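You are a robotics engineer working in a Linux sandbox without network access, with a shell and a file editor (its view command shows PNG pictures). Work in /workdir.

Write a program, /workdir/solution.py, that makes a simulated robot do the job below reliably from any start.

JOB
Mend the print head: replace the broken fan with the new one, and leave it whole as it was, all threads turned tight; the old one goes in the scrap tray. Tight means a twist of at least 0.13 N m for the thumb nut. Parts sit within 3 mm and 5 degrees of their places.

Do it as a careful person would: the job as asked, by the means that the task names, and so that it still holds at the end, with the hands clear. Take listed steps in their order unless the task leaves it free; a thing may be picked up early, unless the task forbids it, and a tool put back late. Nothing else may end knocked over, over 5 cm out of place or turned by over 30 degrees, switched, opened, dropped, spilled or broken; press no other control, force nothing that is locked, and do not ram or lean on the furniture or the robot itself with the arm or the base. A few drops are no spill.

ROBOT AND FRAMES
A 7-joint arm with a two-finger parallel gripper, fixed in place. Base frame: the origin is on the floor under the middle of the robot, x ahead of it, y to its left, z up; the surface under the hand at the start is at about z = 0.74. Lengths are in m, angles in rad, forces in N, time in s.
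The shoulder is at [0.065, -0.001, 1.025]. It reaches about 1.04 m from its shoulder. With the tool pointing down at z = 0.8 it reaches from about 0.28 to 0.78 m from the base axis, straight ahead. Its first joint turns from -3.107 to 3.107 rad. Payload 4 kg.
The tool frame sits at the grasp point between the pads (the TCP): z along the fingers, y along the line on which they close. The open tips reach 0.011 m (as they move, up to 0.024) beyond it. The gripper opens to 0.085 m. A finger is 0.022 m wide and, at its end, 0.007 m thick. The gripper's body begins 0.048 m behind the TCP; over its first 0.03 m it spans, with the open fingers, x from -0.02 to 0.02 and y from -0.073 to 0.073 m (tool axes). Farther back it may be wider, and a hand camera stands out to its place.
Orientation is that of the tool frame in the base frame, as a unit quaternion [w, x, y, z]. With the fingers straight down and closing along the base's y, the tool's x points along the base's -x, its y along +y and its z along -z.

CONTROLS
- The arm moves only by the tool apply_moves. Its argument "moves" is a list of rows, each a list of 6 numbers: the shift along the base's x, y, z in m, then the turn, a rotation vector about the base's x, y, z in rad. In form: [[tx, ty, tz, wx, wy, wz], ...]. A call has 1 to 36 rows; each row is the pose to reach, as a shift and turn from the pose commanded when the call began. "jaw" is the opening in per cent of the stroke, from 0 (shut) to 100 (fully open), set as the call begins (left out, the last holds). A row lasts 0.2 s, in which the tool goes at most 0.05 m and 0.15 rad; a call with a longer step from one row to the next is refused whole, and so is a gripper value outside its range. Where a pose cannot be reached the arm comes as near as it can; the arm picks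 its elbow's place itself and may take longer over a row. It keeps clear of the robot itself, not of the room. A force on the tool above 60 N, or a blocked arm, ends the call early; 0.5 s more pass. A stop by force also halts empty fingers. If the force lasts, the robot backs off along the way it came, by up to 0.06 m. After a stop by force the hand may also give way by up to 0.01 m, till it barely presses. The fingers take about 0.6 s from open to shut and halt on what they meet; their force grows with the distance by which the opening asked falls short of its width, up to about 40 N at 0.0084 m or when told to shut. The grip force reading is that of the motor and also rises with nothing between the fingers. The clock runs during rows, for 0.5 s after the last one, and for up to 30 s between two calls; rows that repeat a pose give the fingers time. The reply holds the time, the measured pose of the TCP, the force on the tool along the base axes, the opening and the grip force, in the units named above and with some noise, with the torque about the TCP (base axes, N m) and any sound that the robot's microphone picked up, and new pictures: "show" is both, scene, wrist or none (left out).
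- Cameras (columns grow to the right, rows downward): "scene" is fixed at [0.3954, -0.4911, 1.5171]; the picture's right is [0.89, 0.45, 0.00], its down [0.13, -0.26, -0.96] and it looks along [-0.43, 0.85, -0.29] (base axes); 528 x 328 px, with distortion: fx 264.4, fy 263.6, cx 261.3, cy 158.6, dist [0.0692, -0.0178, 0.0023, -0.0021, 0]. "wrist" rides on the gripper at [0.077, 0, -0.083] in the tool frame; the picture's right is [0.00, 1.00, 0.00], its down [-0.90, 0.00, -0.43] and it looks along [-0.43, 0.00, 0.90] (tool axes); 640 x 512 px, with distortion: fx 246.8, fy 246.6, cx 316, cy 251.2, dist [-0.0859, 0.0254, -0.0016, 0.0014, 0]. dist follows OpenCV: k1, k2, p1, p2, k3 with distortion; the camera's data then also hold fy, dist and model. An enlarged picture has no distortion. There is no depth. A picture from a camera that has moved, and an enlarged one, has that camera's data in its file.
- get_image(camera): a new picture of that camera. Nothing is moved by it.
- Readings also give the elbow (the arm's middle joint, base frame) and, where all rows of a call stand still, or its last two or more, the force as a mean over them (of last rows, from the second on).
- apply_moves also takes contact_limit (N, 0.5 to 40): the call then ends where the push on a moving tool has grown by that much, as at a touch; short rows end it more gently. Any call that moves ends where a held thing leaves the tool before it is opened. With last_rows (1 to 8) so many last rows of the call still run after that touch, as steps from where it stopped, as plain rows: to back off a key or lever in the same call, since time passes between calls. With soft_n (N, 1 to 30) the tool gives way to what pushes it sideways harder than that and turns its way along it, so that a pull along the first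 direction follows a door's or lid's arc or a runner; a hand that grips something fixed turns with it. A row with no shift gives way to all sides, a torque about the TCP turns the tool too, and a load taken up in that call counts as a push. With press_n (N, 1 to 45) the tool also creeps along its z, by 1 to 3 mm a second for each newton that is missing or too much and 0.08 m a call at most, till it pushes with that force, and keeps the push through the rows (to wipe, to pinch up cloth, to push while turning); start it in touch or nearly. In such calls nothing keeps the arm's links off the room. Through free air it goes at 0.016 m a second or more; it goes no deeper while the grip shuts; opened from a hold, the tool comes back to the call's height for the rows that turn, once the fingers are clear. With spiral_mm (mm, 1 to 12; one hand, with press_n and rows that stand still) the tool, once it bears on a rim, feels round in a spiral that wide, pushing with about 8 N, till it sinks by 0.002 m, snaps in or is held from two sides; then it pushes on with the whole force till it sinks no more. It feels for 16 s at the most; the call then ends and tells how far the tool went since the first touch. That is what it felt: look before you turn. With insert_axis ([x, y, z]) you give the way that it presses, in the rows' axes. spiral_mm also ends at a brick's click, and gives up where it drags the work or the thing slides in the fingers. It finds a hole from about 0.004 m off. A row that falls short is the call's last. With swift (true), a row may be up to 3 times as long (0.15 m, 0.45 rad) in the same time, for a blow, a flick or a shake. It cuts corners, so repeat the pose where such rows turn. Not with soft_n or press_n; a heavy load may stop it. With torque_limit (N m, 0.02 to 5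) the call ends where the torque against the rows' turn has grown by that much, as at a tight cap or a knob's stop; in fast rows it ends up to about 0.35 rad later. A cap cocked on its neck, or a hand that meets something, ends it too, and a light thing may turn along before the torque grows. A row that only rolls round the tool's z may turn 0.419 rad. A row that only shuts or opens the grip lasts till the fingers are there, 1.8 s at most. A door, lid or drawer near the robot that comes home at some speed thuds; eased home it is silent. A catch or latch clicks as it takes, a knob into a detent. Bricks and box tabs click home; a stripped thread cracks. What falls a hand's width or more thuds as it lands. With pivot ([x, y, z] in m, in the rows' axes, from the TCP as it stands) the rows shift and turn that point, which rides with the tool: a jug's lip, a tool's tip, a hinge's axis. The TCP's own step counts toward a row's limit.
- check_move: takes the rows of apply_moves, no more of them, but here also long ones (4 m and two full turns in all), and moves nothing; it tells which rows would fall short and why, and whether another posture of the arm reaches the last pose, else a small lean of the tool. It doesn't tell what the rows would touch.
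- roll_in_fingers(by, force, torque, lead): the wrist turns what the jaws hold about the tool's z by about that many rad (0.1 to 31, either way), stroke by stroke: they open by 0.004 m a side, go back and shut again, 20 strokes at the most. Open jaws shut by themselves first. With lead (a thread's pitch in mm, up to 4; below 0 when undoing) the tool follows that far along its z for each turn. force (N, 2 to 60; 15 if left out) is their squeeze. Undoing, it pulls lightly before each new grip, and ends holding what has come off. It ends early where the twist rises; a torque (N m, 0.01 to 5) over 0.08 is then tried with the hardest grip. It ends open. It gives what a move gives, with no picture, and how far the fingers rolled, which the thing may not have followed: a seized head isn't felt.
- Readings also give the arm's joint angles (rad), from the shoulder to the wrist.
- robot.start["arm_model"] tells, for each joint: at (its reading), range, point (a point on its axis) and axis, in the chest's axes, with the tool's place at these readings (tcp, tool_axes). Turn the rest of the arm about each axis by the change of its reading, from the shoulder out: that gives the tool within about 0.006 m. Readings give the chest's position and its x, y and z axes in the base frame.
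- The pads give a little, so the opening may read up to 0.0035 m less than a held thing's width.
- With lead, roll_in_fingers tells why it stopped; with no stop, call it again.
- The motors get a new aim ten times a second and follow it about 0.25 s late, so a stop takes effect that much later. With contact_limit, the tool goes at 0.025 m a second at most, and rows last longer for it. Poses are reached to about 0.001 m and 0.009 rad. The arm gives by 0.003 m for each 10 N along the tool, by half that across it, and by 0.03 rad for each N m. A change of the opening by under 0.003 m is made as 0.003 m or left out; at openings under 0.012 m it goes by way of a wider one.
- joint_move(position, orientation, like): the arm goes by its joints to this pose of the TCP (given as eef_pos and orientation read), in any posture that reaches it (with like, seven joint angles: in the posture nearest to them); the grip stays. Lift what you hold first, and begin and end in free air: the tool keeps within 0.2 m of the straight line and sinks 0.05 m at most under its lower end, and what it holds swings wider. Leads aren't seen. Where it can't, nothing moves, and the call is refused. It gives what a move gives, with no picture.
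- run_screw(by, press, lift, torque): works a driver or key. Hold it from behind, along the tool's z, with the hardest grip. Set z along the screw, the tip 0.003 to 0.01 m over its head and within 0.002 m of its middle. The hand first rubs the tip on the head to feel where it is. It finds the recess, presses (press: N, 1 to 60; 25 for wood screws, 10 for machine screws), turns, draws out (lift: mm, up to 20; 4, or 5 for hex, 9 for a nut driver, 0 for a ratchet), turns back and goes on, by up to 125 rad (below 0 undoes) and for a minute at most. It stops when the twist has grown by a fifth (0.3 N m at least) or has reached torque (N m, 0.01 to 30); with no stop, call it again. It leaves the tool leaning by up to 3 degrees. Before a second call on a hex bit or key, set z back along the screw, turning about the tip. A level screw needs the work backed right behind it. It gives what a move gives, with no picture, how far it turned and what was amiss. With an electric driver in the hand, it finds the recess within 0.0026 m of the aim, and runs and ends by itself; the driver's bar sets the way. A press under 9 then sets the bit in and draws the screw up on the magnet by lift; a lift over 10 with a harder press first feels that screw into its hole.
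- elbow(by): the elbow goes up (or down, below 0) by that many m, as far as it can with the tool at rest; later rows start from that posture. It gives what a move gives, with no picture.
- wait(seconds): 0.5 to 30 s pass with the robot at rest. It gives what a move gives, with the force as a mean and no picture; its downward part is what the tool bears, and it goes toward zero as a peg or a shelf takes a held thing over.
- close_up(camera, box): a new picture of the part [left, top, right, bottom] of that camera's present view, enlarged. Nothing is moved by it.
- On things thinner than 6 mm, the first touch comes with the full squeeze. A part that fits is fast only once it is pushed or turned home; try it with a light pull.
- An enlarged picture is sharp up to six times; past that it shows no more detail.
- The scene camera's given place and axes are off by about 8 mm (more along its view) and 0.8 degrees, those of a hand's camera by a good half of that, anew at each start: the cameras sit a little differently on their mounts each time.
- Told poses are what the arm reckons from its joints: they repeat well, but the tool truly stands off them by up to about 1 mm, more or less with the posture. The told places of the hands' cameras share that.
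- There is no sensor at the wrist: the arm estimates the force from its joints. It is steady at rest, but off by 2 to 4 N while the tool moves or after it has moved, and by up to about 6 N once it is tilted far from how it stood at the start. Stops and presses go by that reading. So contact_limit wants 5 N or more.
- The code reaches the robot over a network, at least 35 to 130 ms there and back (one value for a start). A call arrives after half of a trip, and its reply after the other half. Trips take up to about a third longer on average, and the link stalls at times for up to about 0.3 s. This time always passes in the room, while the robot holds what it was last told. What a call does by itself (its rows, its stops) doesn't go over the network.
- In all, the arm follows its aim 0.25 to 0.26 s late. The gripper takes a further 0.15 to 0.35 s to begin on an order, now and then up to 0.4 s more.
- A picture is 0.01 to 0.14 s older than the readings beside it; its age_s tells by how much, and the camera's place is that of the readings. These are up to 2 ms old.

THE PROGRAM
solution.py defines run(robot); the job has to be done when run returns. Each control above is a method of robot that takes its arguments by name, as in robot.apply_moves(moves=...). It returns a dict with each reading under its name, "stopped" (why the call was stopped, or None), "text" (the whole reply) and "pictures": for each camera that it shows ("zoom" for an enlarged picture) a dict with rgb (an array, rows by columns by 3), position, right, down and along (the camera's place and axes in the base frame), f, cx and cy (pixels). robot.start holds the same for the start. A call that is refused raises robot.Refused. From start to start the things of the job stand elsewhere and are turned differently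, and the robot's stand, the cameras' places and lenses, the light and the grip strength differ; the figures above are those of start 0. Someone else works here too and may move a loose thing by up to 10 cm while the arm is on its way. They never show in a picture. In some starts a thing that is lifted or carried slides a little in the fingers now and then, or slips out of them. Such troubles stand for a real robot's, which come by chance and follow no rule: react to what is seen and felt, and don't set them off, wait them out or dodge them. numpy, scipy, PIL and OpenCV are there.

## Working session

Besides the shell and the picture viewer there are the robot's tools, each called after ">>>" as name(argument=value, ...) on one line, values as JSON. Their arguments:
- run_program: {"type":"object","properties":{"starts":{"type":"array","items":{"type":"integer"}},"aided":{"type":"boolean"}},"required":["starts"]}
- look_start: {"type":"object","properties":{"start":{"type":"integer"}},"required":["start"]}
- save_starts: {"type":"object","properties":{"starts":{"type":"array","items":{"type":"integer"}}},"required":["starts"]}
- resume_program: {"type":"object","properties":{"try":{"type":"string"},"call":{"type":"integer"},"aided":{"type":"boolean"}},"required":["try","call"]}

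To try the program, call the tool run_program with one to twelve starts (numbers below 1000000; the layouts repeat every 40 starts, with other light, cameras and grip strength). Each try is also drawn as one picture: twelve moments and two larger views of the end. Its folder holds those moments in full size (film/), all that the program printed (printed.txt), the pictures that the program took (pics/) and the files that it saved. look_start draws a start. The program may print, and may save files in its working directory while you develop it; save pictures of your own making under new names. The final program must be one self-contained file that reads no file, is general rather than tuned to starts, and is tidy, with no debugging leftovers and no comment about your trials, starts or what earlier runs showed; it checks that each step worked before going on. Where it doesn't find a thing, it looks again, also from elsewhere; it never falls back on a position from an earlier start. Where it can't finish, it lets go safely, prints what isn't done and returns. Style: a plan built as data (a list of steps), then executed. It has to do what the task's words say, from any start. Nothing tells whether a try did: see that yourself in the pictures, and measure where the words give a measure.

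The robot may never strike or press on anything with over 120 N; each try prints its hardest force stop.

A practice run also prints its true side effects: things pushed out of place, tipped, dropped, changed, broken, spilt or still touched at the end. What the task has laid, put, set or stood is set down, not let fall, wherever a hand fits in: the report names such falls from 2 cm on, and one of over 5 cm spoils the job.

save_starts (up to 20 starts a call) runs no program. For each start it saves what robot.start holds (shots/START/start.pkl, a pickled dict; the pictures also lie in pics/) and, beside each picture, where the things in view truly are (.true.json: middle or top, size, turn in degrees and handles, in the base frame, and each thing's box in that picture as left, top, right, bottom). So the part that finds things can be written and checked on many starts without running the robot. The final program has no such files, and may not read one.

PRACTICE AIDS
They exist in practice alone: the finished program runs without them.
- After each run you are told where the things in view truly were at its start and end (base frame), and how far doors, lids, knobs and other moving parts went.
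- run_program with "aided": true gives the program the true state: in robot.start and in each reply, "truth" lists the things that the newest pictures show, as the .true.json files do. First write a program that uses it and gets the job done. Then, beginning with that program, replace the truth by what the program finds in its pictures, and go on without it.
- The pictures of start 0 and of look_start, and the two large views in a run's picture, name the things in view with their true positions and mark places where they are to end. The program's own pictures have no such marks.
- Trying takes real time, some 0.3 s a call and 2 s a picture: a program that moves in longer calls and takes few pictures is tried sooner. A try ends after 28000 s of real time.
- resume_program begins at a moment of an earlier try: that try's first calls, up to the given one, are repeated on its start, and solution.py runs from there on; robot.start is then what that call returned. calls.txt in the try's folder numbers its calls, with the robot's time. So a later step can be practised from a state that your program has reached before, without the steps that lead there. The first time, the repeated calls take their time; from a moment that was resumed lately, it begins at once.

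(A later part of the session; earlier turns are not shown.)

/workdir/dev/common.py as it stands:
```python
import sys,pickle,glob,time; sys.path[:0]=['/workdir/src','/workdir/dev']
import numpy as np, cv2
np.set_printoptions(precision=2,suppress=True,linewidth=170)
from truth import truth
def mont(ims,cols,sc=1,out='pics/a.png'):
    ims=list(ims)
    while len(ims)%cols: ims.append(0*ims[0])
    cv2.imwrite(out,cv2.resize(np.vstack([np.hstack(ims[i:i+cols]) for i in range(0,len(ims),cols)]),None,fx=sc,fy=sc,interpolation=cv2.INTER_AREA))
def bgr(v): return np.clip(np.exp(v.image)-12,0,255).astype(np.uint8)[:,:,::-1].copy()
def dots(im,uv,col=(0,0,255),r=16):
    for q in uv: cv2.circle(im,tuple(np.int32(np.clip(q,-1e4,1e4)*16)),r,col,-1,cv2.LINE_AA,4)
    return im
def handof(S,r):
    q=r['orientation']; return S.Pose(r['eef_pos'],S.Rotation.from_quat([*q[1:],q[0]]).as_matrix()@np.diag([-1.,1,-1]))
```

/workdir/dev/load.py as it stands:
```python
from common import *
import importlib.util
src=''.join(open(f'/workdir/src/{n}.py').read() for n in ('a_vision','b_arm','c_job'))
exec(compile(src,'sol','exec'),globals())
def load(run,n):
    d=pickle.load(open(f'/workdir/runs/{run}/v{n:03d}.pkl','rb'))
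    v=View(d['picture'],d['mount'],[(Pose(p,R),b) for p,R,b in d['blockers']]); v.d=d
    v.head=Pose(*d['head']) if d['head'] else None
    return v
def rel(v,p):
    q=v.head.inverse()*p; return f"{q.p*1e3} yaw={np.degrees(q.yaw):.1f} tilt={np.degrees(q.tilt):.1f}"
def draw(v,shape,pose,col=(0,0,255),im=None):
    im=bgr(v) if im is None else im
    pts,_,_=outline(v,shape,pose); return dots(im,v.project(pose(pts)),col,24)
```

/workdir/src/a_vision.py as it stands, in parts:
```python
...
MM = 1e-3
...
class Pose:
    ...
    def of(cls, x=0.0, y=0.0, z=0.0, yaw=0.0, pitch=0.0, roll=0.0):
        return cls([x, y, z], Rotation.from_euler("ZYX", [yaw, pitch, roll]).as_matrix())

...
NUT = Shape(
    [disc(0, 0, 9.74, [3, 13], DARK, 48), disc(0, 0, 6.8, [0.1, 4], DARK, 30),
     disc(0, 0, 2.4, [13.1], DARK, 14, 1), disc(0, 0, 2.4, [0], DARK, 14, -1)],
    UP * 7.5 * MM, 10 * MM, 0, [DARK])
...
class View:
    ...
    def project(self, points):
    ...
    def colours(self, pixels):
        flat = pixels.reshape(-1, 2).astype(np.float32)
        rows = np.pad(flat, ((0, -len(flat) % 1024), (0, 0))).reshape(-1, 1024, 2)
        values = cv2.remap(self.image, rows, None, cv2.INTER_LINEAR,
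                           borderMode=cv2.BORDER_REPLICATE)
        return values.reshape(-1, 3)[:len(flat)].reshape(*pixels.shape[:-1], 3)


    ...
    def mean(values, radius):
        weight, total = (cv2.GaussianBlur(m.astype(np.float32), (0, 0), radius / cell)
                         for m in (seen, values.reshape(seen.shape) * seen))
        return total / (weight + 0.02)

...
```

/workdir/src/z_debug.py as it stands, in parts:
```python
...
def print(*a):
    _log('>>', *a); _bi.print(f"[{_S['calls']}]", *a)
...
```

View /workdir/pics/a.png

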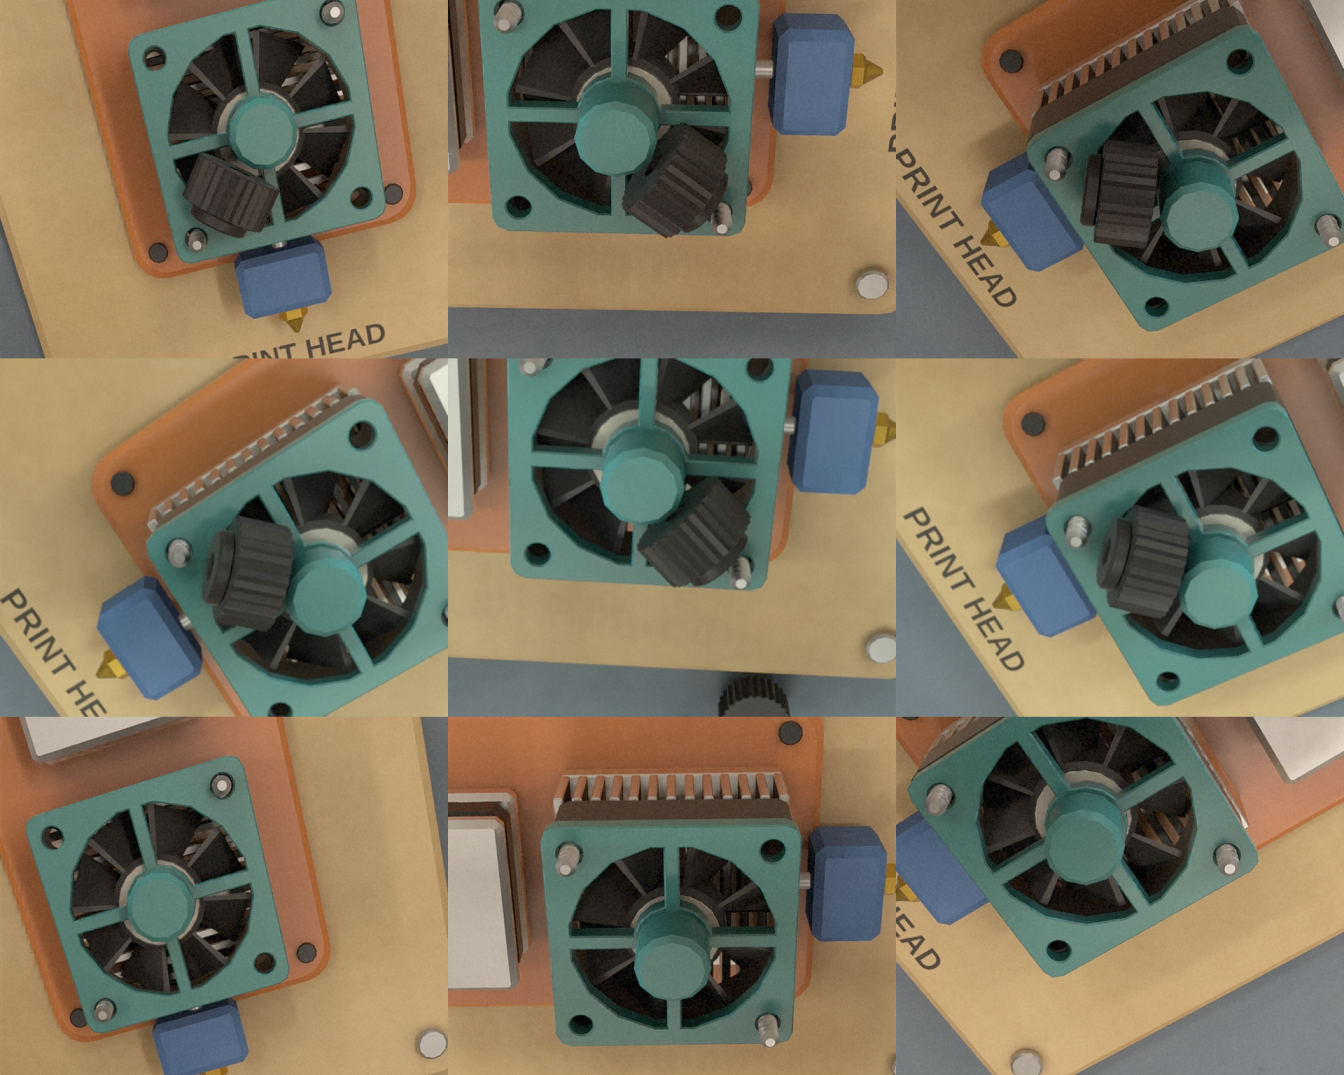

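```bash
cd /workdir && cat > dev/t26.py <<'E'
from load import *
import re,os
out=[]
for run in ('024_start5','024_start7','024_start8','024_start6','022_start5','022_start3','022_start8'):
    if not os.path.exists(f'runs/{run}/log.txt'): continue
    for l in open(f'runs/{run}/log.txt'):
        m=re.search(r'examine \[(.*?)\] NUT share=(\S+) merit=(\S+) \[(.*?)\] yaw=(\S+) tilt=(\S+) centre=\[(.*?)\] \| truth (.*)',l)
        if not m: continue
        ns=[int(x) for x in m.group(1).split(',')]; vs=[load(run,n) for n in ns]
        p,c=(np.array(m.group(k).split(),float) for k in (4,7)); ax=(c-p)/np.linalg.norm(c-p)
        pose=vs[0].head*Pose.of(*p*MM,np.arctan2(ax[1],ax[0]),np.arccos(ax[2]))
        tr=[np.array(x.split(','),float) for x in re.findall(r'array\(\[(.*?)\]',m.group(8))]
        err=min([np.linalg.norm(t-c) for t in tr]+[99])
        out.append((run,ns,float(m.group(2)),float(m.group(3)),err,pose.p,pose.R))
        pts=NUT.pieces[0].corners; cen=pts.mean(0); pts=np.vstack([cen+(pts-cen)*k for k in (.85,.65,.4)])
        res=[]
        for v in vs:
            col=v.colours(v.project(pose(pts))); ch=np.linalg.norm(col-col.mean(1,keepdims=True)-np.median(col-col.mean(1,keepdims=True),0),axis=1); b=col.mean(1)-np.median(col.mean(1))
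            res.append((np.mean(ch>.1),np.mean(b>.5),np.median(col.mean(1))))
        res=np.array(res)
        print(run[2:],ns[0],m.group(2),m.group(3),f'err {err:.0f}','chroma',res[:,0],'bright',res[:,1],'lvl',res[:,2])
pickle.dump(out,open('dev/exam.pkl','wb'))
E
python3 dev/t26.py | sort -k6 -n | awk '{print}' | cut -c1-150 | (head -32; echo; tail -n +1 | awk 'NR%3==0')
```

```text
2_start5 21 0.91 95 err 1 chroma [0.   0.03 0.06] bright [0. 0. 0.] lvl [3.87 3.71 3.89]
2_start8 20 0.98 107 err 1 chroma [0.   0.02 0.01] bright [0.   0.01 0.  ] lvl [3.62 3.27 3.55]
4_start5 16 0.85 85 err 1 chroma [0.   0.03 0.07] bright [0. 0. 0.] lvl [3.91 3.71 3.83]
4_start6 106 0.82 79 err 1 chroma [0.06 0.03 0.08] bright [0. 0. 0.] lvl [4.35 3.82 3.89]
4_start8 20 0.99 102 err 1 chroma [0.   0.01 0.  ] bright [0. 0. 0.] lvl [3.73 3.44 3.53]
4_start8 52 0.97 105 err 1 chroma [0.   0.04 0.  ] bright [0.   0.   0.07] lvl [3.61 3.52 3.38]
4_start8 63 1.00 103 err 1 chroma [0.   0.04 0.03] bright [0.   0.   0.07] lvl [3.59 3.52 3.52]
4_start8 76 0.97 106 err 1 chroma [0.   0.04 0.  ] bright [0.   0.   0.09] lvl [3.63 3.48 3.51]
4_start5 86 0.99 110 err 2 chroma [0.   0.05 0.04] bright [0. 0. 0.] lvl [3.86 3.68 4.07]
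4_start6 119 0.84 80 err 2 chroma [0.   0.   0.01] bright [0.   0.   0.04] lvl [3.98 3.78 3.8 ]
4_start6 132 0.88 90 err 2 chroma [0.   0.06 0.01] bright [0. 0. 0.] lvl [4.23 3.91 4.22]
4_start6 143 0.90 94 err 2 chroma [0.04 0.05 0.03] bright [0. 0. 0.] lvl [4.2  3.99 4.19]
4_start6 16 0.88 80 err 2 chroma [0.08 0.01 0.05] bright [0.   0.   0.04] lvl [3.92 3.66 3.79]
4_start6 29 0.89 91 err 2 chroma [0.   0.04 0.02] bright [0. 0. 0.] lvl [4.19 3.97 4.19]
4_start6 41 0.82 79 err 2 chroma [0.   0.04 0.02] bright [0. 0. 0.] lvl [4.22 3.98 4.14]
4_start6 90 0.82 78 err 2 chroma [0.   0.06 0.02] bright [0. 0. 0.] lvl [4.32 4.03 4.32]
4_start7 114 0.97 107 err 2 chroma [0.   0.03 0.04] bright [0. 0. 0.] lvl [4.06 3.92 3.97]
4_start7 125 0.94 101 err 2 chroma [0.01 0.03 0.06] bright [0. 0. 0.] lvl [4.14 3.77 3.73]
4_start7 135 0.96 105 err 2 chroma [0.   0.04 0.05] bright [0. 0. 0.] lvl [3.96 3.75 3.72]
4_start7 161 0.98 109 err 2 chroma [0.   0.02 0.05] bright [0. 0. 0.] lvl [4.02 3.94 3.99]
4_start7 237 0.99 111 err 2 chroma [0.   0.02 0.05] bright [0. 0. 0.] lvl [4.02 3.95 3.98]
4_start7 252 0.84 80 err 2 chroma [0.   0.01 0.  ] bright [0. 0. 0.] lvl [3.77 3.7  3.62]
4_start7 263 0.79 70 err 2 chroma [0. 0. 0.] bright [0. 0. 0.] lvl [3.75 3.71 3.57]
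4_start7 276 0.97 105 err 2 chroma [0.   0.   0.04] bright [0. 0. 0.] lvl [3.8  3.59 3.63]
4_start7 289 0.89 92 err 2 chroma [0.   0.03 0.03] bright [0. 0. 0.] lvl [3.9  3.92 3.99]
4_start7 59 0.87 88 err 2 chroma [0.04 0.02 0.06] bright [0. 0. 0.] lvl [3.94 3.91 3.93]
2_start3 24 0.97 107 err 3 chroma [0.03 0.01 0.05] bright [0. 0. 0.] lvl [4.   4.07 4.09]
4_start7 149 0.99 108 err 3 chroma [0.   0.   0.07] bright [0. 0. 0.] lvl [3.84 3.69 3.64]
4_start7 20 0.93 99 err 3 chroma [0.01 0.02 0.  ] bright [0. 0. 0.] lvl [3.98 3.97 3.99]
4_start7 223 0.65 37 err 3 chroma [0.16 0.22 0.  ] bright [0.   0.02 0.  ] lvl [3.88 3.69 3.96]
4_start5 71 0.65 47 err 4 chroma [0.09 0.18 0.15] bright [0.03 0.05 0.05] lvl [3.69 3.5  3.58]
4_start7 97 0.67 44 err 4 chroma [0.04 0.18 0.03] bright [0. 0. 0.] lvl [3.87 3.69 3.84]

4_start7 483 0.60 28 err 20 chroma [0.56 0.64 0.85] bright [0.36 0.27 0.33] lvl [3.69 3.59 3.73]
4_start7 101 0.59 28 err 22 chroma [0.33 0.56 0.87] bright [0.32 0.14 0.3 ] lvl [3.4  3.55 3.6 ]
4_start7 535 0.41 11 err 27 chroma [0.35 0.4  0.29] bright [0.34 0.   0.3 ] lvl [3.75 4.56 4.02]
4_start7 327 0.51 19 err 32 chroma [0.69 0.6  0.52] bright [0.3  0.28 0.41] lvl [3.65 3.57 4.1 ]
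4_start7 481 0.57 21 err 34 chroma [0.31 0.31 0.34] bright [0.36 0.23 0.  ] lvl [3.46 3.58 4.46]
4_start7 498 0.57 22 err 37 chroma [0.65 0.97 0.42] bright [0.43 0.14 0.  ] lvl [3.69 3.72 4.5 ]
4_start7 396 0.55 18 err 38 chroma [0.56 0.51 0.52] bright [0.44 0.12 0.  ] lvl [3.76 3.87 4.44]
4_start7 495 0.61 20 err 39 chroma [0.51 0.4  0.41] bright [0.42 0.27 0.  ] lvl [3.39 3.47 4.62]
4_start7 409 0.59 21 err 40 chroma [0.82 0.92 0.4 ] bright [0.01 0.15 0.  ] lvl [4.26 4.05 4.62]
4_start7 427 0.52 19 err 41 chroma [0.34 0.58 0.61] bright [0.3  0.35 0.34] lvl [3.99 3.31 3.73]
4_start7 464 0.41 14 err 45 chroma [0.52 0.22 0.51] bright [0.   0.27 0.27] lvl [4.46 3.36 3.64]
4_start7 425 0.52 18 err 50 chroma [0.59 0.41 0.64] bright [0.23 0.42 0.38] lvl [3.89 3.51 4.07]
4_start7 354 0.00 0 err 63 chroma [0.67 0.54 0.26] bright [0.   0.   0.18] lvl [4.12 4.13 3.6 ]
4_start5 129 0.66 33 err 99 chroma [0.34 0.38 0.58] bright [0.32 0.24 0.42] lvl [3.23 3.41 3.62]
4_start5 141 0.57 27 err 99 chroma [0.19 0.4  0.67] bright [0.26 0.19 0.35] lvl [3.2  3.24 3.61]
4_start5 170 0.53 16 err 99 chroma [0.49 0.38 0.42] bright [0.35 0.31 0.31] lvl [3.46 3.6  3.7 ]
4_start5 194 0.64 28 err 99 chroma [0.26 0.4  0.66] bright [0.38 0.2  0.19] lvl [3.24 3.39 3.91]
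4_start5 227 0.61 32 err 99 chroma [0.43 0.97 0.48] bright [0.24 0.13 0.18] lvl [3.93 3.51 4.01]
4_start5 254 0.65 30 err 99 chroma [0.89 0.75 0.36] bright [0.01 0.14 0.  ] lvl [4.24 3.67 4.45]
4_start7 341 0.25 -5 err 99 chroma [0.29 0.25 0.89] bright [0.01 0.07 0.  ] lvl [3.71 3.75 4.13]
```

```bash
cd /workdir && cat build.sh && wc -l src/*.py && cat src/a_vision.py
```

```text
#!/bin/bash
# build.sh final | debug
cd /workdir; cat src/a_vision.py src/b_arm.py src/c_job.py > solution.py
[ "$1" = final ] || cat src/z_debug.py $2 >> solution.py
python3 -c "import solution" && wc -l solution.py
  480 src/a_vision.py
  266 src/b_arm.py
  852 src/c_job.py
   99 src/z_debug.py
 1697 total
"""Replaces the print head's broken fan with the new one.

Everything is found with the wrist camera, by fitting the outlines of the parts
to its pictures. The job itself is the list PLAN at the end of the file.

A part's frame has its origin in the middle of its underside. The head's frame
has its origin on the bench under the fan, with y toward the motor. The hand's
frame sits at the TCP, with z up along the fingers and x away from the camera.
"""
from collections import namedtuple

import cv2
import numpy as np
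from scipy import ndimage
from scipy.optimize import least_squares
from scipy.spatial.transform import Rotation

MM = 1e-3
QUARTER = np.pi / 2
UP = np.array([0.0, 0.0, 1.0])
BENCH_HEIGHT = 0.74


class Trouble(Exception):
    """An attempt went wrong in a way that another attempt may mend."""


class Failure(Exception):
    """The job cannot go on."""


# ---------------------------------------------------------------- geometry

def rotation(vector):
    return cv2.Rodrigues(np.asarray(vector, float))[0]


def direction(bearing):
    return np.array([np.cos(bearing), np.sin(bearing), 0.0])


def nearest(angle, to, period=2 * np.pi):
    """The angle, shifted by whole periods to lie nearest to another."""
    return angle + period * round((to - angle) / period)


def apart(a, b):
    """Horizontal distance between points."""
    return np.linalg.norm((np.asarray(a) - b)[..., :2], axis=-1)


def grid(xs, ys, zs=(0.0,)):
    return np.stack(np.meshgrid(xs, ys, zs, indexing="ij"), -1).reshape(-1, 3)


def spread(half, step):
    count = int(round(half / step))
    return np.arange(-count, count + 1) * step


class Pose:
    def __init__(self, p, R):
        self.p, self.R = np.array(p, float), R

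    @classmethod
    def of(cls, x=0.0, y=0.0, z=0.0, yaw=0.0, pitch=0.0, roll=0.0):
        return cls([x, y, z], Rotation.from_euler("ZYX", [yaw, pitch, roll]).as_matrix())

    @property
    def yaw(self):
        return np.arctan2(-self.R[0, 1], self.R[1, 1])

    @property
    def tilt(self):
        return np.arccos(np.clip(self.R[2, 2], -1, 1))

    def __call__(self, points):
        return np.asarray(points) @ self.R.T + self.p

    def __mul__(self, other):
        return Pose(self(other.p), self.R @ other.R)

    def local(self, points):
        return (np.asarray(points) - self.p) @ self.R

    def inverse(self):
        return Pose(-self.p @ self.R, self.R.T)

    def upright(self):
        return Pose.of(*self.p, self.yaw)

    def backed(self, distance):
        return self.shifted(self.R[:, 2] * distance)

    def shifted(self, shift):
        return Pose(self.p + shift, self.R)

    def raised(self, height):
        return self.shifted(UP * height)

    def turned(self, vector, about):
        R = rotation(vector)
        return Pose(about + R @ (self.p - about), R @ self.R)

    def nudged(self, twist):
        """Shifted and turned a little along and about its own axes."""
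        return self * Pose(twist[:3], rotation(twist[3:]))


def behind(eye, points, boxes):
    """Which points the boxes (x0, x1, y0, y1, z0, z1) hide from the eye."""
    hidden = np.zeros(len(points), bool)
    rays = eye - points
    rays[abs(rays) < 1e-9] = 1e-9
    for box in boxes:
        a, b = (box[0::2] - points) / rays, (box[1::2] - points) / rays
        enter, leave = np.minimum(a, b).max(1), np.maximum(a, b).min(1)
        hidden |= (enter < leave) & (enter < 1) & (leave > 0.004)
    return hidden


def gaps(boxes, points):
    """How far each point lies outside each box; negative inside it."""
    sides = np.maximum(boxes[:, None, 0::2] - points, points - boxes[:, None, 1::2])
    return np.linalg.norm(sides.clip(0), axis=2) + sides.max(2).clip(None, 0)


def box_points(boxes, count=5):
    return np.vstack([grid(*(np.linspace(box[k], box[k + 1], count) for k in (0, 2, 4)))
                      for box in boxes])


def flat_grid(half, step):
    return grid(spread(half, step), spread(half, step))


# ------------------------------------------------------------------ shapes

# Directions in log colour in which a thing exceeds its surroundings.
DARK = np.array([-0.5, -0.5, -0.5])
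TEAL = np.array([-0.7, 0.7, 0.0])
RED = np.array([1.0, -1.0, 0.0])
WARM = np.array([0.7, 0.0, -0.7])
BEIGE = np.array([-0.4, 1.9, -1.5])

# A convex piece of a shape: a part of its body (face 0) or a mark on its top (1) or underside (-1).
Piece = namedtuple("Piece", "corners cue samples face")
Shape = namedtuple("Shape", "pieces centre radius symmetry cues")


def slab(x0, x1, y0, y1, rounding, levels, cue, samples, face=0):
    """A prism on a rounded rectangle, given in mm."""
    angles = (np.arange(32) + 0.5) * np.pi / 16
    cos, sin = np.cos(angles), np.sin(angles)
    x = np.where(cos > 0, x1 - rounding, x0 + rounding) + 1.004 * rounding * cos
    y = np.where(sin > 0, y1 - rounding, y0 + rounding) + 1.004 * rounding * sin
    corners = np.vstack([np.c_[x, y, np.full(32, z)] for z in levels])
    return Piece(corners * MM, cue, samples, face)


def disc(x, y, r, levels, cue, samples, face=0):
    return slab(x - r, x + r, y - r, y + r, r, levels, cue, samples, face)


FAN_MARKS = [disc(0, 0, 9.56, [15], -DARK, 28, 1)] + [
    disc(x, y, 2.4, [level], DARK, 8, face)
    for x in (-20, 20) for y in (-20, 20) for level, face in ((15, 1), (0, -1))]

HEAD = Shape(
    [slab(-75.2, 75.2, -75.1, 90.2, 8, [0.5, 16], WARM, 80),
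     slab(-39.9, 39.9, -34.9, 79.9, 6, [20.5, 23], RED, 70, 1),
     *[disc(x, y, 3.9, [19.5, 21], -WARM, 10, 1) for x in (-63, 63) for y in (-62.8, 78)],
     *[disc(x, y, 2.7, [25, 26], DARK, 10, 1) for x in (-33, 33) for y in (-27, 70)]],
    np.array([0, 7.5, 18]) * MM, 90 * MM, 1, [BEIGE, WARM])
TRAY = Shape([slab(-65, 65, -55, 55, 7, [1, 27], RED, 100)], UP * 14 * MM, 65 * MM, 2, [RED])
NUT = Shape(
    [disc(0, 0, 9.74, [3, 13], DARK, 48), disc(0, 0, 6.8, [0.1, 4], DARK, 30),
     disc(0, 0, 2.4, [13.1], DARK, 14, 1), disc(0, 0, 2.4, [0], DARK, 14, -1)],
    UP * 7.5 * MM, 10 * MM, 0, [DARK])
GUARD = Shape(
    [slab(-25.4, 25.4, -25.4, 25.4, 3.5, [0.8, 4], TEAL, 100), disc(0, 0, 7, [4, 16], TEAL, 24),
     disc(0, 0, 6.8, [16], TEAL - DARK / 2, 20, 1)],
    UP * 3 * MM, 28 * MM, 4, [TEAL])
NEW_FAN = Shape(
    [slab(-25, 25, -25, 25, 3.4, [0.6, 15], DARK, 72), *FAN_MARKS],
    UP * 7.5 * MM, 28 * MM, 4, [DARK])
OLD_FAN = Shape(
    [disc(0, 0, 22.5, [15], DARK, 40, 1), disc(0, 0, 22.5, [0], DARK, 40, -1), *FAN_MARKS],
    UP * 7.5 * MM, 28 * MM, 4, [BEIGE, DARK])

# Solids as boxes. The head: board, plate, heat sink, motor, hot end and the two studs.
HEAD_BOXES = np.array([[-75, 75, -75, 90, 0, 18], [-40, 40, -35, 80, 18, 24],
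                       [-25, 25, -25, 25, 27, 44], [-22, 22, 36, 80, 27, 48],
                       [-12, 12, -54, -26, 27, 44], [-23, -17, -23, -17, 44, 71],
                       [17, 23, 17, 23, 44, 71]]) * MM
TRAY_BOXES = np.array([[-65, 65, -55, -48, 0, 28], [-65, 65, 48, 55, 0, 28],
                       [-65, -58, -55, 55, 0, 28], [58, 65, -55, 55, 0, 28],
                       [-58, 58, -48, 48, 0, 4]]) * MM
STACK_BOXES = np.array([[-30, 30, -30, 30, 27, 76]]) * MM
NUT_BOXES = np.array([[-9.7, 9.7, -9.7, 9.7, 0, 13]]) * MM
GUARD_BOXES = np.array([[-25.4, 25.4, -25.4, 25.4, 0, 4], [-7, 7, -7, 7, 4, 16]]) * MM
FAN_BOXES = np.array([[-25, 25, -25, 25, 0, 15]]) * MM
CAMERA_BOX = np.array([-100, -40, -25, 25, 62, 110]) * MM


def tip_depth(width):
    """How far the fingertips reach beyond the TCP at an opening."""
    return np.interp(width, [0.021, 0.036, 0.051, 0.068, 0.085],
                     [0.0239, 0.0228, 0.0205, 0.0166, 0.0108])


def hand_boxes(width):
    """The gripper as boxes in the hand's frame."""
    y, z = width / 2, -tip_depth(width)
    left = np.array([[-0.0115, 0.0115, y + 0.001, y + 0.008, z, z + 0.04],
                     [-0.009, 0.009, y + 0.007, y + 0.018, z + 0.004, z + 0.04],
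                     [-0.02, 0.02, y + 0.001, y + 0.035, z + 0.036, 0.08]])
    right = left[:, [0, 1, 3, 2, 4, 5]] * [1, 1, -1, -1, 1, 1]
    return np.vstack([left, right, [-0.03, 0.03, -0.045, 0.045, 0.045, 0.08],
                      [-0.045, 0.045, -0.045, 0.045, 0.08, 0.2],
                      [-0.05, 0.05, -0.05, 0.05, 0.23, 0.36]])


def hand_points(width):
    return box_points(np.vstack([hand_boxes(width), CAMERA_BOX]))


# ------------------------------------------------------------------ vision

class View:
    """A picture, its camera, and the things (pose, boxes) that block its sight."""

    def __init__(self, picture, mount, blockers):
        u, _, vt = np.linalg.svd(np.c_[picture["right"], picture["down"], picture["along"]])
        self.told = Pose(picture["position"], u @ vt)
        self.camera = self.told.nudged(mount)
        self.focal = np.array([picture["f"], picture.get("fy", picture["f"])])
        self.middle = np.array([picture["cx"], picture["cy"]])
        self.distortion = np.array(picture.get("dist", np.zeros(5)), float)
        self.image = cv2.GaussianBlur(np.log(picture["rgb"].astype(np.float32) + 12), (0, 0), 0.8)
        self.size = np.array(self.image.shape[1::-1])
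        self.blockers = blockers

    def project(self, points):
        q = self.camera.local(points)
        depth = np.maximum(q[..., 2], 1e-3)
        x, y = q[..., 0] / depth, q[..., 1] / depth
        k1, k2, p1, p2, k3 = self.distortion
        r2 = np.minimum(x * x + y * y, 5.0)
        radial = 1 + r2 * (k1 + r2 * (k2 + r2 * k3))
        u = x * radial + 2 * p1 * x * y + p2 * (r2 + 2 * x * x)
        v = y * radial + 2 * p2 * x * y + p1 * (r2 + 2 * y * y)
        return np.stack([u, v], -1) * self.focal + self.middle

    def scale(self, point):
        """Pixels per metre at a point."""
        return self.focal[0] / max(self.camera.local(point)[2], 0.03)

    def sees(self, points):
        pixels = self.project(points)
        seen = (pixels > 3).all(1) & (pixels < self.size - 4).all(1)
        for pose, boxes in self.blockers:
            seen[seen] = ~behind(pose.local(self.camera.p), pose.local(points[seen]), boxes)
        return seen

    def colours(self, pixels):
        flat = pixels.reshape(-1, 2).astype(np.float32)
        rows = np.pad(flat, ((0, -len(flat) % 1024), (0, 0))).reshape(-1, 1024, 2)
        values = cv2.remap(self.image, rows, None, cv2.INTER_LINEAR,
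                           borderMode=cv2.BORDER_REPLICATE)
        return values.reshape(-1, 3)[:len(flat)].reshape(*pixels.shape[:-1], 3)


def outline(view, shape, pose):
    """Visible points of a shape's outline, their outward normals in the picture, their cues."""
    eye = pose.local(view.camera.p)
    rows, body = [np.zeros((0, 9))], []
    for corners, cue, samples, face in shape.pieces:
        sight = eye - corners.mean(0)
        if face and face * sight[2] < 0.3 * np.linalg.norm(sight):
            continue
        pixels = view.project(pose(corners))
        loop = cv2.convexHull(pixels.astype(np.float32), returnPoints=False)[:, 0]
        loop = np.append(loop, loop[0])
        sides = np.diff(pixels[loop], axis=0)
        lengths = np.linalg.norm(sides, axis=1) + 1e-9
        normals = sides[:, ::-1] * [1, -1] / lengths[:, None]
        ends = np.cumsum(lengths)
        along = (np.arange(samples) + 0.5) / samples * ends[-1]
        k = np.searchsorted(ends, along)
        back = ((ends[k] - along) / lengths[k])[:, None]
        points = corners[loop[k + 1]] * (1 - back) + corners[loop[k]] * back
        rows.append(np.hstack([points, normals[k], np.tile([*cue, face], (samples, 1))]))
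        if not face:
            body.append((normals, (pixels[loop[1:]] * normals).sum(1)))
    table = np.vstack(rows)
    pixels = view.project(pose(table[:, :3]))
    keep = view.sees(pose(table[:, :3]))
    for normals, limits in body:
        inside = (pixels @ normals.T - limits).max(1) < -0.3 * MM * view.scale(pose.p)
        keep &= ~inside | (table[:, 8] != 0)
    return table[keep, :3], table[keep, 3:5], table[keep, 5:8]


def usual_samples(shape):
    return sum(piece.samples for piece in shape.pieces if piece.face >= 0)


def search_step(shape):
    return 2 * MM + shape.radius / 20


def contrast(view, shape, pose, shifts):
    """How well a shape's outline stands out in a picture, for each shift of a pose."""
    points, normals, cues = outline(view, shape, pose)
    if len(points) < 8:
        return np.zeros(len(shifts))
    gap = normals * max(1.5, 0.7 * search_step(shape) * view.scale(pose.p))
    pixels = view.project(pose(points) + shifts[:, None])
    steps = ((view.colours(pixels - gap) - view.colours(pixels + gap)) * cues).sum(-1)
    return np.clip(steps, -0.1, 0.35).sum(1) / max(len(points), 0.4 * usual_samples(shape))


def ranked(views, shape, poses, shifts):
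    """Each pose at its best shift, with its contrast, the best first."""
    found = []
    for pose in poses:
        scores = np.mean([contrast(view, shape, pose, shifts) for view in views], axis=0)
        found.append((scores.max(), pose.shifted(shifts[scores.argmax()])))
    return sorted(found, key=lambda entry: -entry[0])


def seek(view, shape, poses, shifts):
    return ranked([view], shape, poses, shifts)[0][1]


def find_edges(view, pixels, normals, cues, reach):
    """Offset to the best edge along each normal, and that edge's strength from 0 to 1."""
    offsets = np.arange(-reach - 2, reach + 3.0)
    lines = pixels[:, None] + offsets[:, None] * normals[:, None]
    aside = (normals[:, ::-1] * [1.2, -1.2])[:, None]
    colours = sum(view.colours(lines + k * aside) for k in (-1, 0, 1)) / 3
    profile = (colours * cues[:, None]).sum(-1)
    slope = profile[:, :-2] - profile[:, 2:]
    left, middle, right = slope[:, :-2], slope[:, 1:-1], slope[:, 2:]
    offsets = offsets[2:-2]
    merit = np.where((middle >= left) & (middle > right), middle, 0)
    k = (merit * np.exp(-0.5 * (offsets / reach) ** 2)).argmax(1)
    a, b, c, strength = (m[np.arange(len(k)), k] for m in (left, middle, right, merit))
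    fraction = np.clip(0.5 * (a - c) / np.minimum(a - 2 * b + c, -1e-6), -0.5, 0.5)
    return offsets[k] + fraction, np.where(strength > 0.04, np.minimum(strength / 0.2, 1), 0)


# Doubts of a fit: shifts along and turns about x, y and z.
STANDING = np.array([5 * MM, 5 * MM, 5 * MM, 0.01, 0.01, 0.03])
LYING = np.array([5 * MM, 5 * MM, 0.3 * MM, 0.003, 0.003, 0.1])
LOOSE = np.array([4 * MM, 4 * MM, 4 * MM, 0.1, 0.1, 0.1])
SEATED = np.array([0.5 * MM, 0.5 * MM, 3 * MM, 0.03, 0.03, 0.03])
THREADED = np.array([0.1 * MM, 0.1 * MM, 3 * MM, 0.01, 0.01, 0.01])
HELD = np.array([2 * MM, 1 * MM, 3 * MM, 0.01, 0.05, 0.02])

# A fitted pose; the share of its outline that lies on edges; how much of the pictures it explains.
Match = namedtuple("Match", "pose share merit")


def fit(views, shape, start, doubt, axes=np.eye(3)):
    """Refines a pose whose six doubts lie along and about the axes."""
    centre = start(shape.centre)

    def posed(x):
        twist = x * doubt
        return start.turned(axes @ twist[3:], centre).shifted(axes @ twist[:3])

    def misses(x):
        pose = posed(x)
        return np.concatenate([((view.project(pose(points)) - edges) * normals).sum(1)
                               for view, points, normals, edges in traces])

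    x = np.zeros(6)
    for narrowing in (1.2, 0.8, 0.5, 0.3, 0.25, 0.25):
        traces, strength, scale = [], [], []
        for view in views:
            points, normals, cues = outline(view, shape, posed(x))
            if len(points) >= 12:
                pixels = view.project(posed(x)(points))
                reach = max(2, int(narrowing * search_step(shape) * view.scale(centre)))
                offsets, found = find_edges(view, pixels, normals, cues, reach)
                traces.append((view, points, normals, pixels + normals * offsets[:, None]))
                strength += list(found)
                scale += [view.scale(centre)] * len(found)
        if not traces:
            return Match(start, 0.0, 0.0)
        strength, scale, miss = np.array(strength), np.array(scale), misses(x)
        tolerance = np.maximum(0.8, narrowing * search_step(shape) * scale / 5)
        slopes = np.column_stack([(misses(x + 0.01 * e) - miss) / 0.01 for e in np.eye(6)])
        step, weight = np.zeros(6), strength
        for _ in range(5):
            step = np.linalg.solve(slopes.T * weight @ slopes + np.eye(6),
                                   -slopes.T * weight @ miss - x)
            weight = strength / (1 + ((miss + slopes @ step) / tolerance) ** 2)
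        x = x + step
    agree = (abs(misses(x)) < np.maximum(1.0, 0.5 * MM * scale)) & (strength > 0.3)
    share = agree.sum() / max(len(agree), 0.3 * usual_samples(shape) * len(views))
    return Match(posed(x), share, (agree - 0.4).sum())


def headings(shape, spacing=None):
    """The turns about a shape's own axis that a search has to try."""
    if not shape.symmetry:
        return np.zeros(1)
    spacing = spacing or 1.3 * search_step(shape) / shape.radius
    return np.arange(0, 2 * np.pi / shape.symmetry, spacing)


def attitudes(shape, centre, spacing=None):
    """Poses of a shape about its centre: upright, or tumbled every way in steps of the spacing."""
    leans = [np.zeros(3)]
    for tilt in np.linspace(0, np.pi, 1 + 2 * round(QUARTER / spacing))[1:] if spacing else ():
        count = max(1, round(2 * np.pi * np.sin(tilt) / spacing))
        leans += [tilt * direction(2 * np.pi * k / count) for k in range(count)]
    spins = [Pose.of(*-shape.centre).turned(UP * yaw, np.zeros(3))
             for yaw in headings(shape, spacing)]
    return [Pose(centre, rotation(lean)) * spin for lean in leans for spin in spins]


def blobs(view, shape, level, ground):
    """Places at a height where a patch of a shape's colour and size stands out from the ground."""
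    cell = max(2.5 * MM, shape.radius / 10)
    points = flat_grid(0.6, cell) + [*view.camera.p[:2], level]
    seen = view.sees(points).reshape(len(spread(0.6, cell)), -1)
    colours = view.colours(view.project(points)) - ground

    def mean(values, radius):
        weight, total = (cv2.GaussianBlur(m.astype(np.float32), (0, 0), radius / cell)
                         for m in (seen, values.reshape(seen.shape) * seen))
        return total / (weight + 0.02)

    places, strengths = [], []
    for cue in shape.cues:
        excess = (colours @ cue).clip(0)
        response = (mean(excess, 0.55 * shape.radius) - mean(excess, 1.4 * shape.radius)) * seen
        peaks = response == ndimage.maximum_filter(response, int(1.5 * shape.radius / cell))
        peaks &= response > 0.02
        places += list(points[peaks.ravel()])
        strengths += list(response[peaks])
    return [places[k] for k in np.argsort(strengths)[::-1][:60]]


def candidates(view, shape, places):
    """Rough upright poses of a shape at places of a picture, the most likely first."""
    shifts = flat_grid(0.55 * shape.radius, search_step(shape))
    found = [ranked([view], shape, attitudes(shape, place), shifts)[0] for place in places]
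    return [pose for score, pose in sorted(found, key=lambda entry: -entry[0]) if score > 0.1]


def glimpse(view, shape, place):
    """The ways in which a shape may lie near a place of one picture, the best match first."""
    shifts = flat_grid(0.3 * shape.radius + 4 * MM, search_step(shape))
    poses = [pose for _, pose in ranked([view], shape, attitudes(shape, place, 0.35), shifts)]
    flat = [next(pose for pose in poses if side * pose.R[2, 2] > 0.99) for side in (1, -1)]
    matches = [fit([view], shape, pose, LOOSE) for pose in poses[:16] + flat]
    return sorted(matches, key=lambda match: -match.merit)


def triangulate(views, shape, poses):
    """Fits poses that suit the first picture to all pictures, at whatever depth."""
    centre = poses[0](shape.centre)
    sight = views[0].camera.p - centre
    depths = spread(0.03, 1.5 * MM)[:, None] * sight / np.linalg.norm(sight)
    return [fit(views, shape, pose, LOOSE) for _, pose in ranked(views, shape, poses, depths)]


def settled(pose, shape, floor):
    """A measured pose, made exact where it is nearly upright or nearly on a floor."""
    if pose.tilt < 0.08:
        pose = pose.upright()
        return pose.raised(floor - pose.p[2]) if pose.p[2] < floor + 2 * MM else pose
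    if not shape.symmetry:
        return Pose.of(*pose.p, np.arctan2(pose.R[1, 2], pose.R[0, 2]), pose.tilt)
    return pose
```

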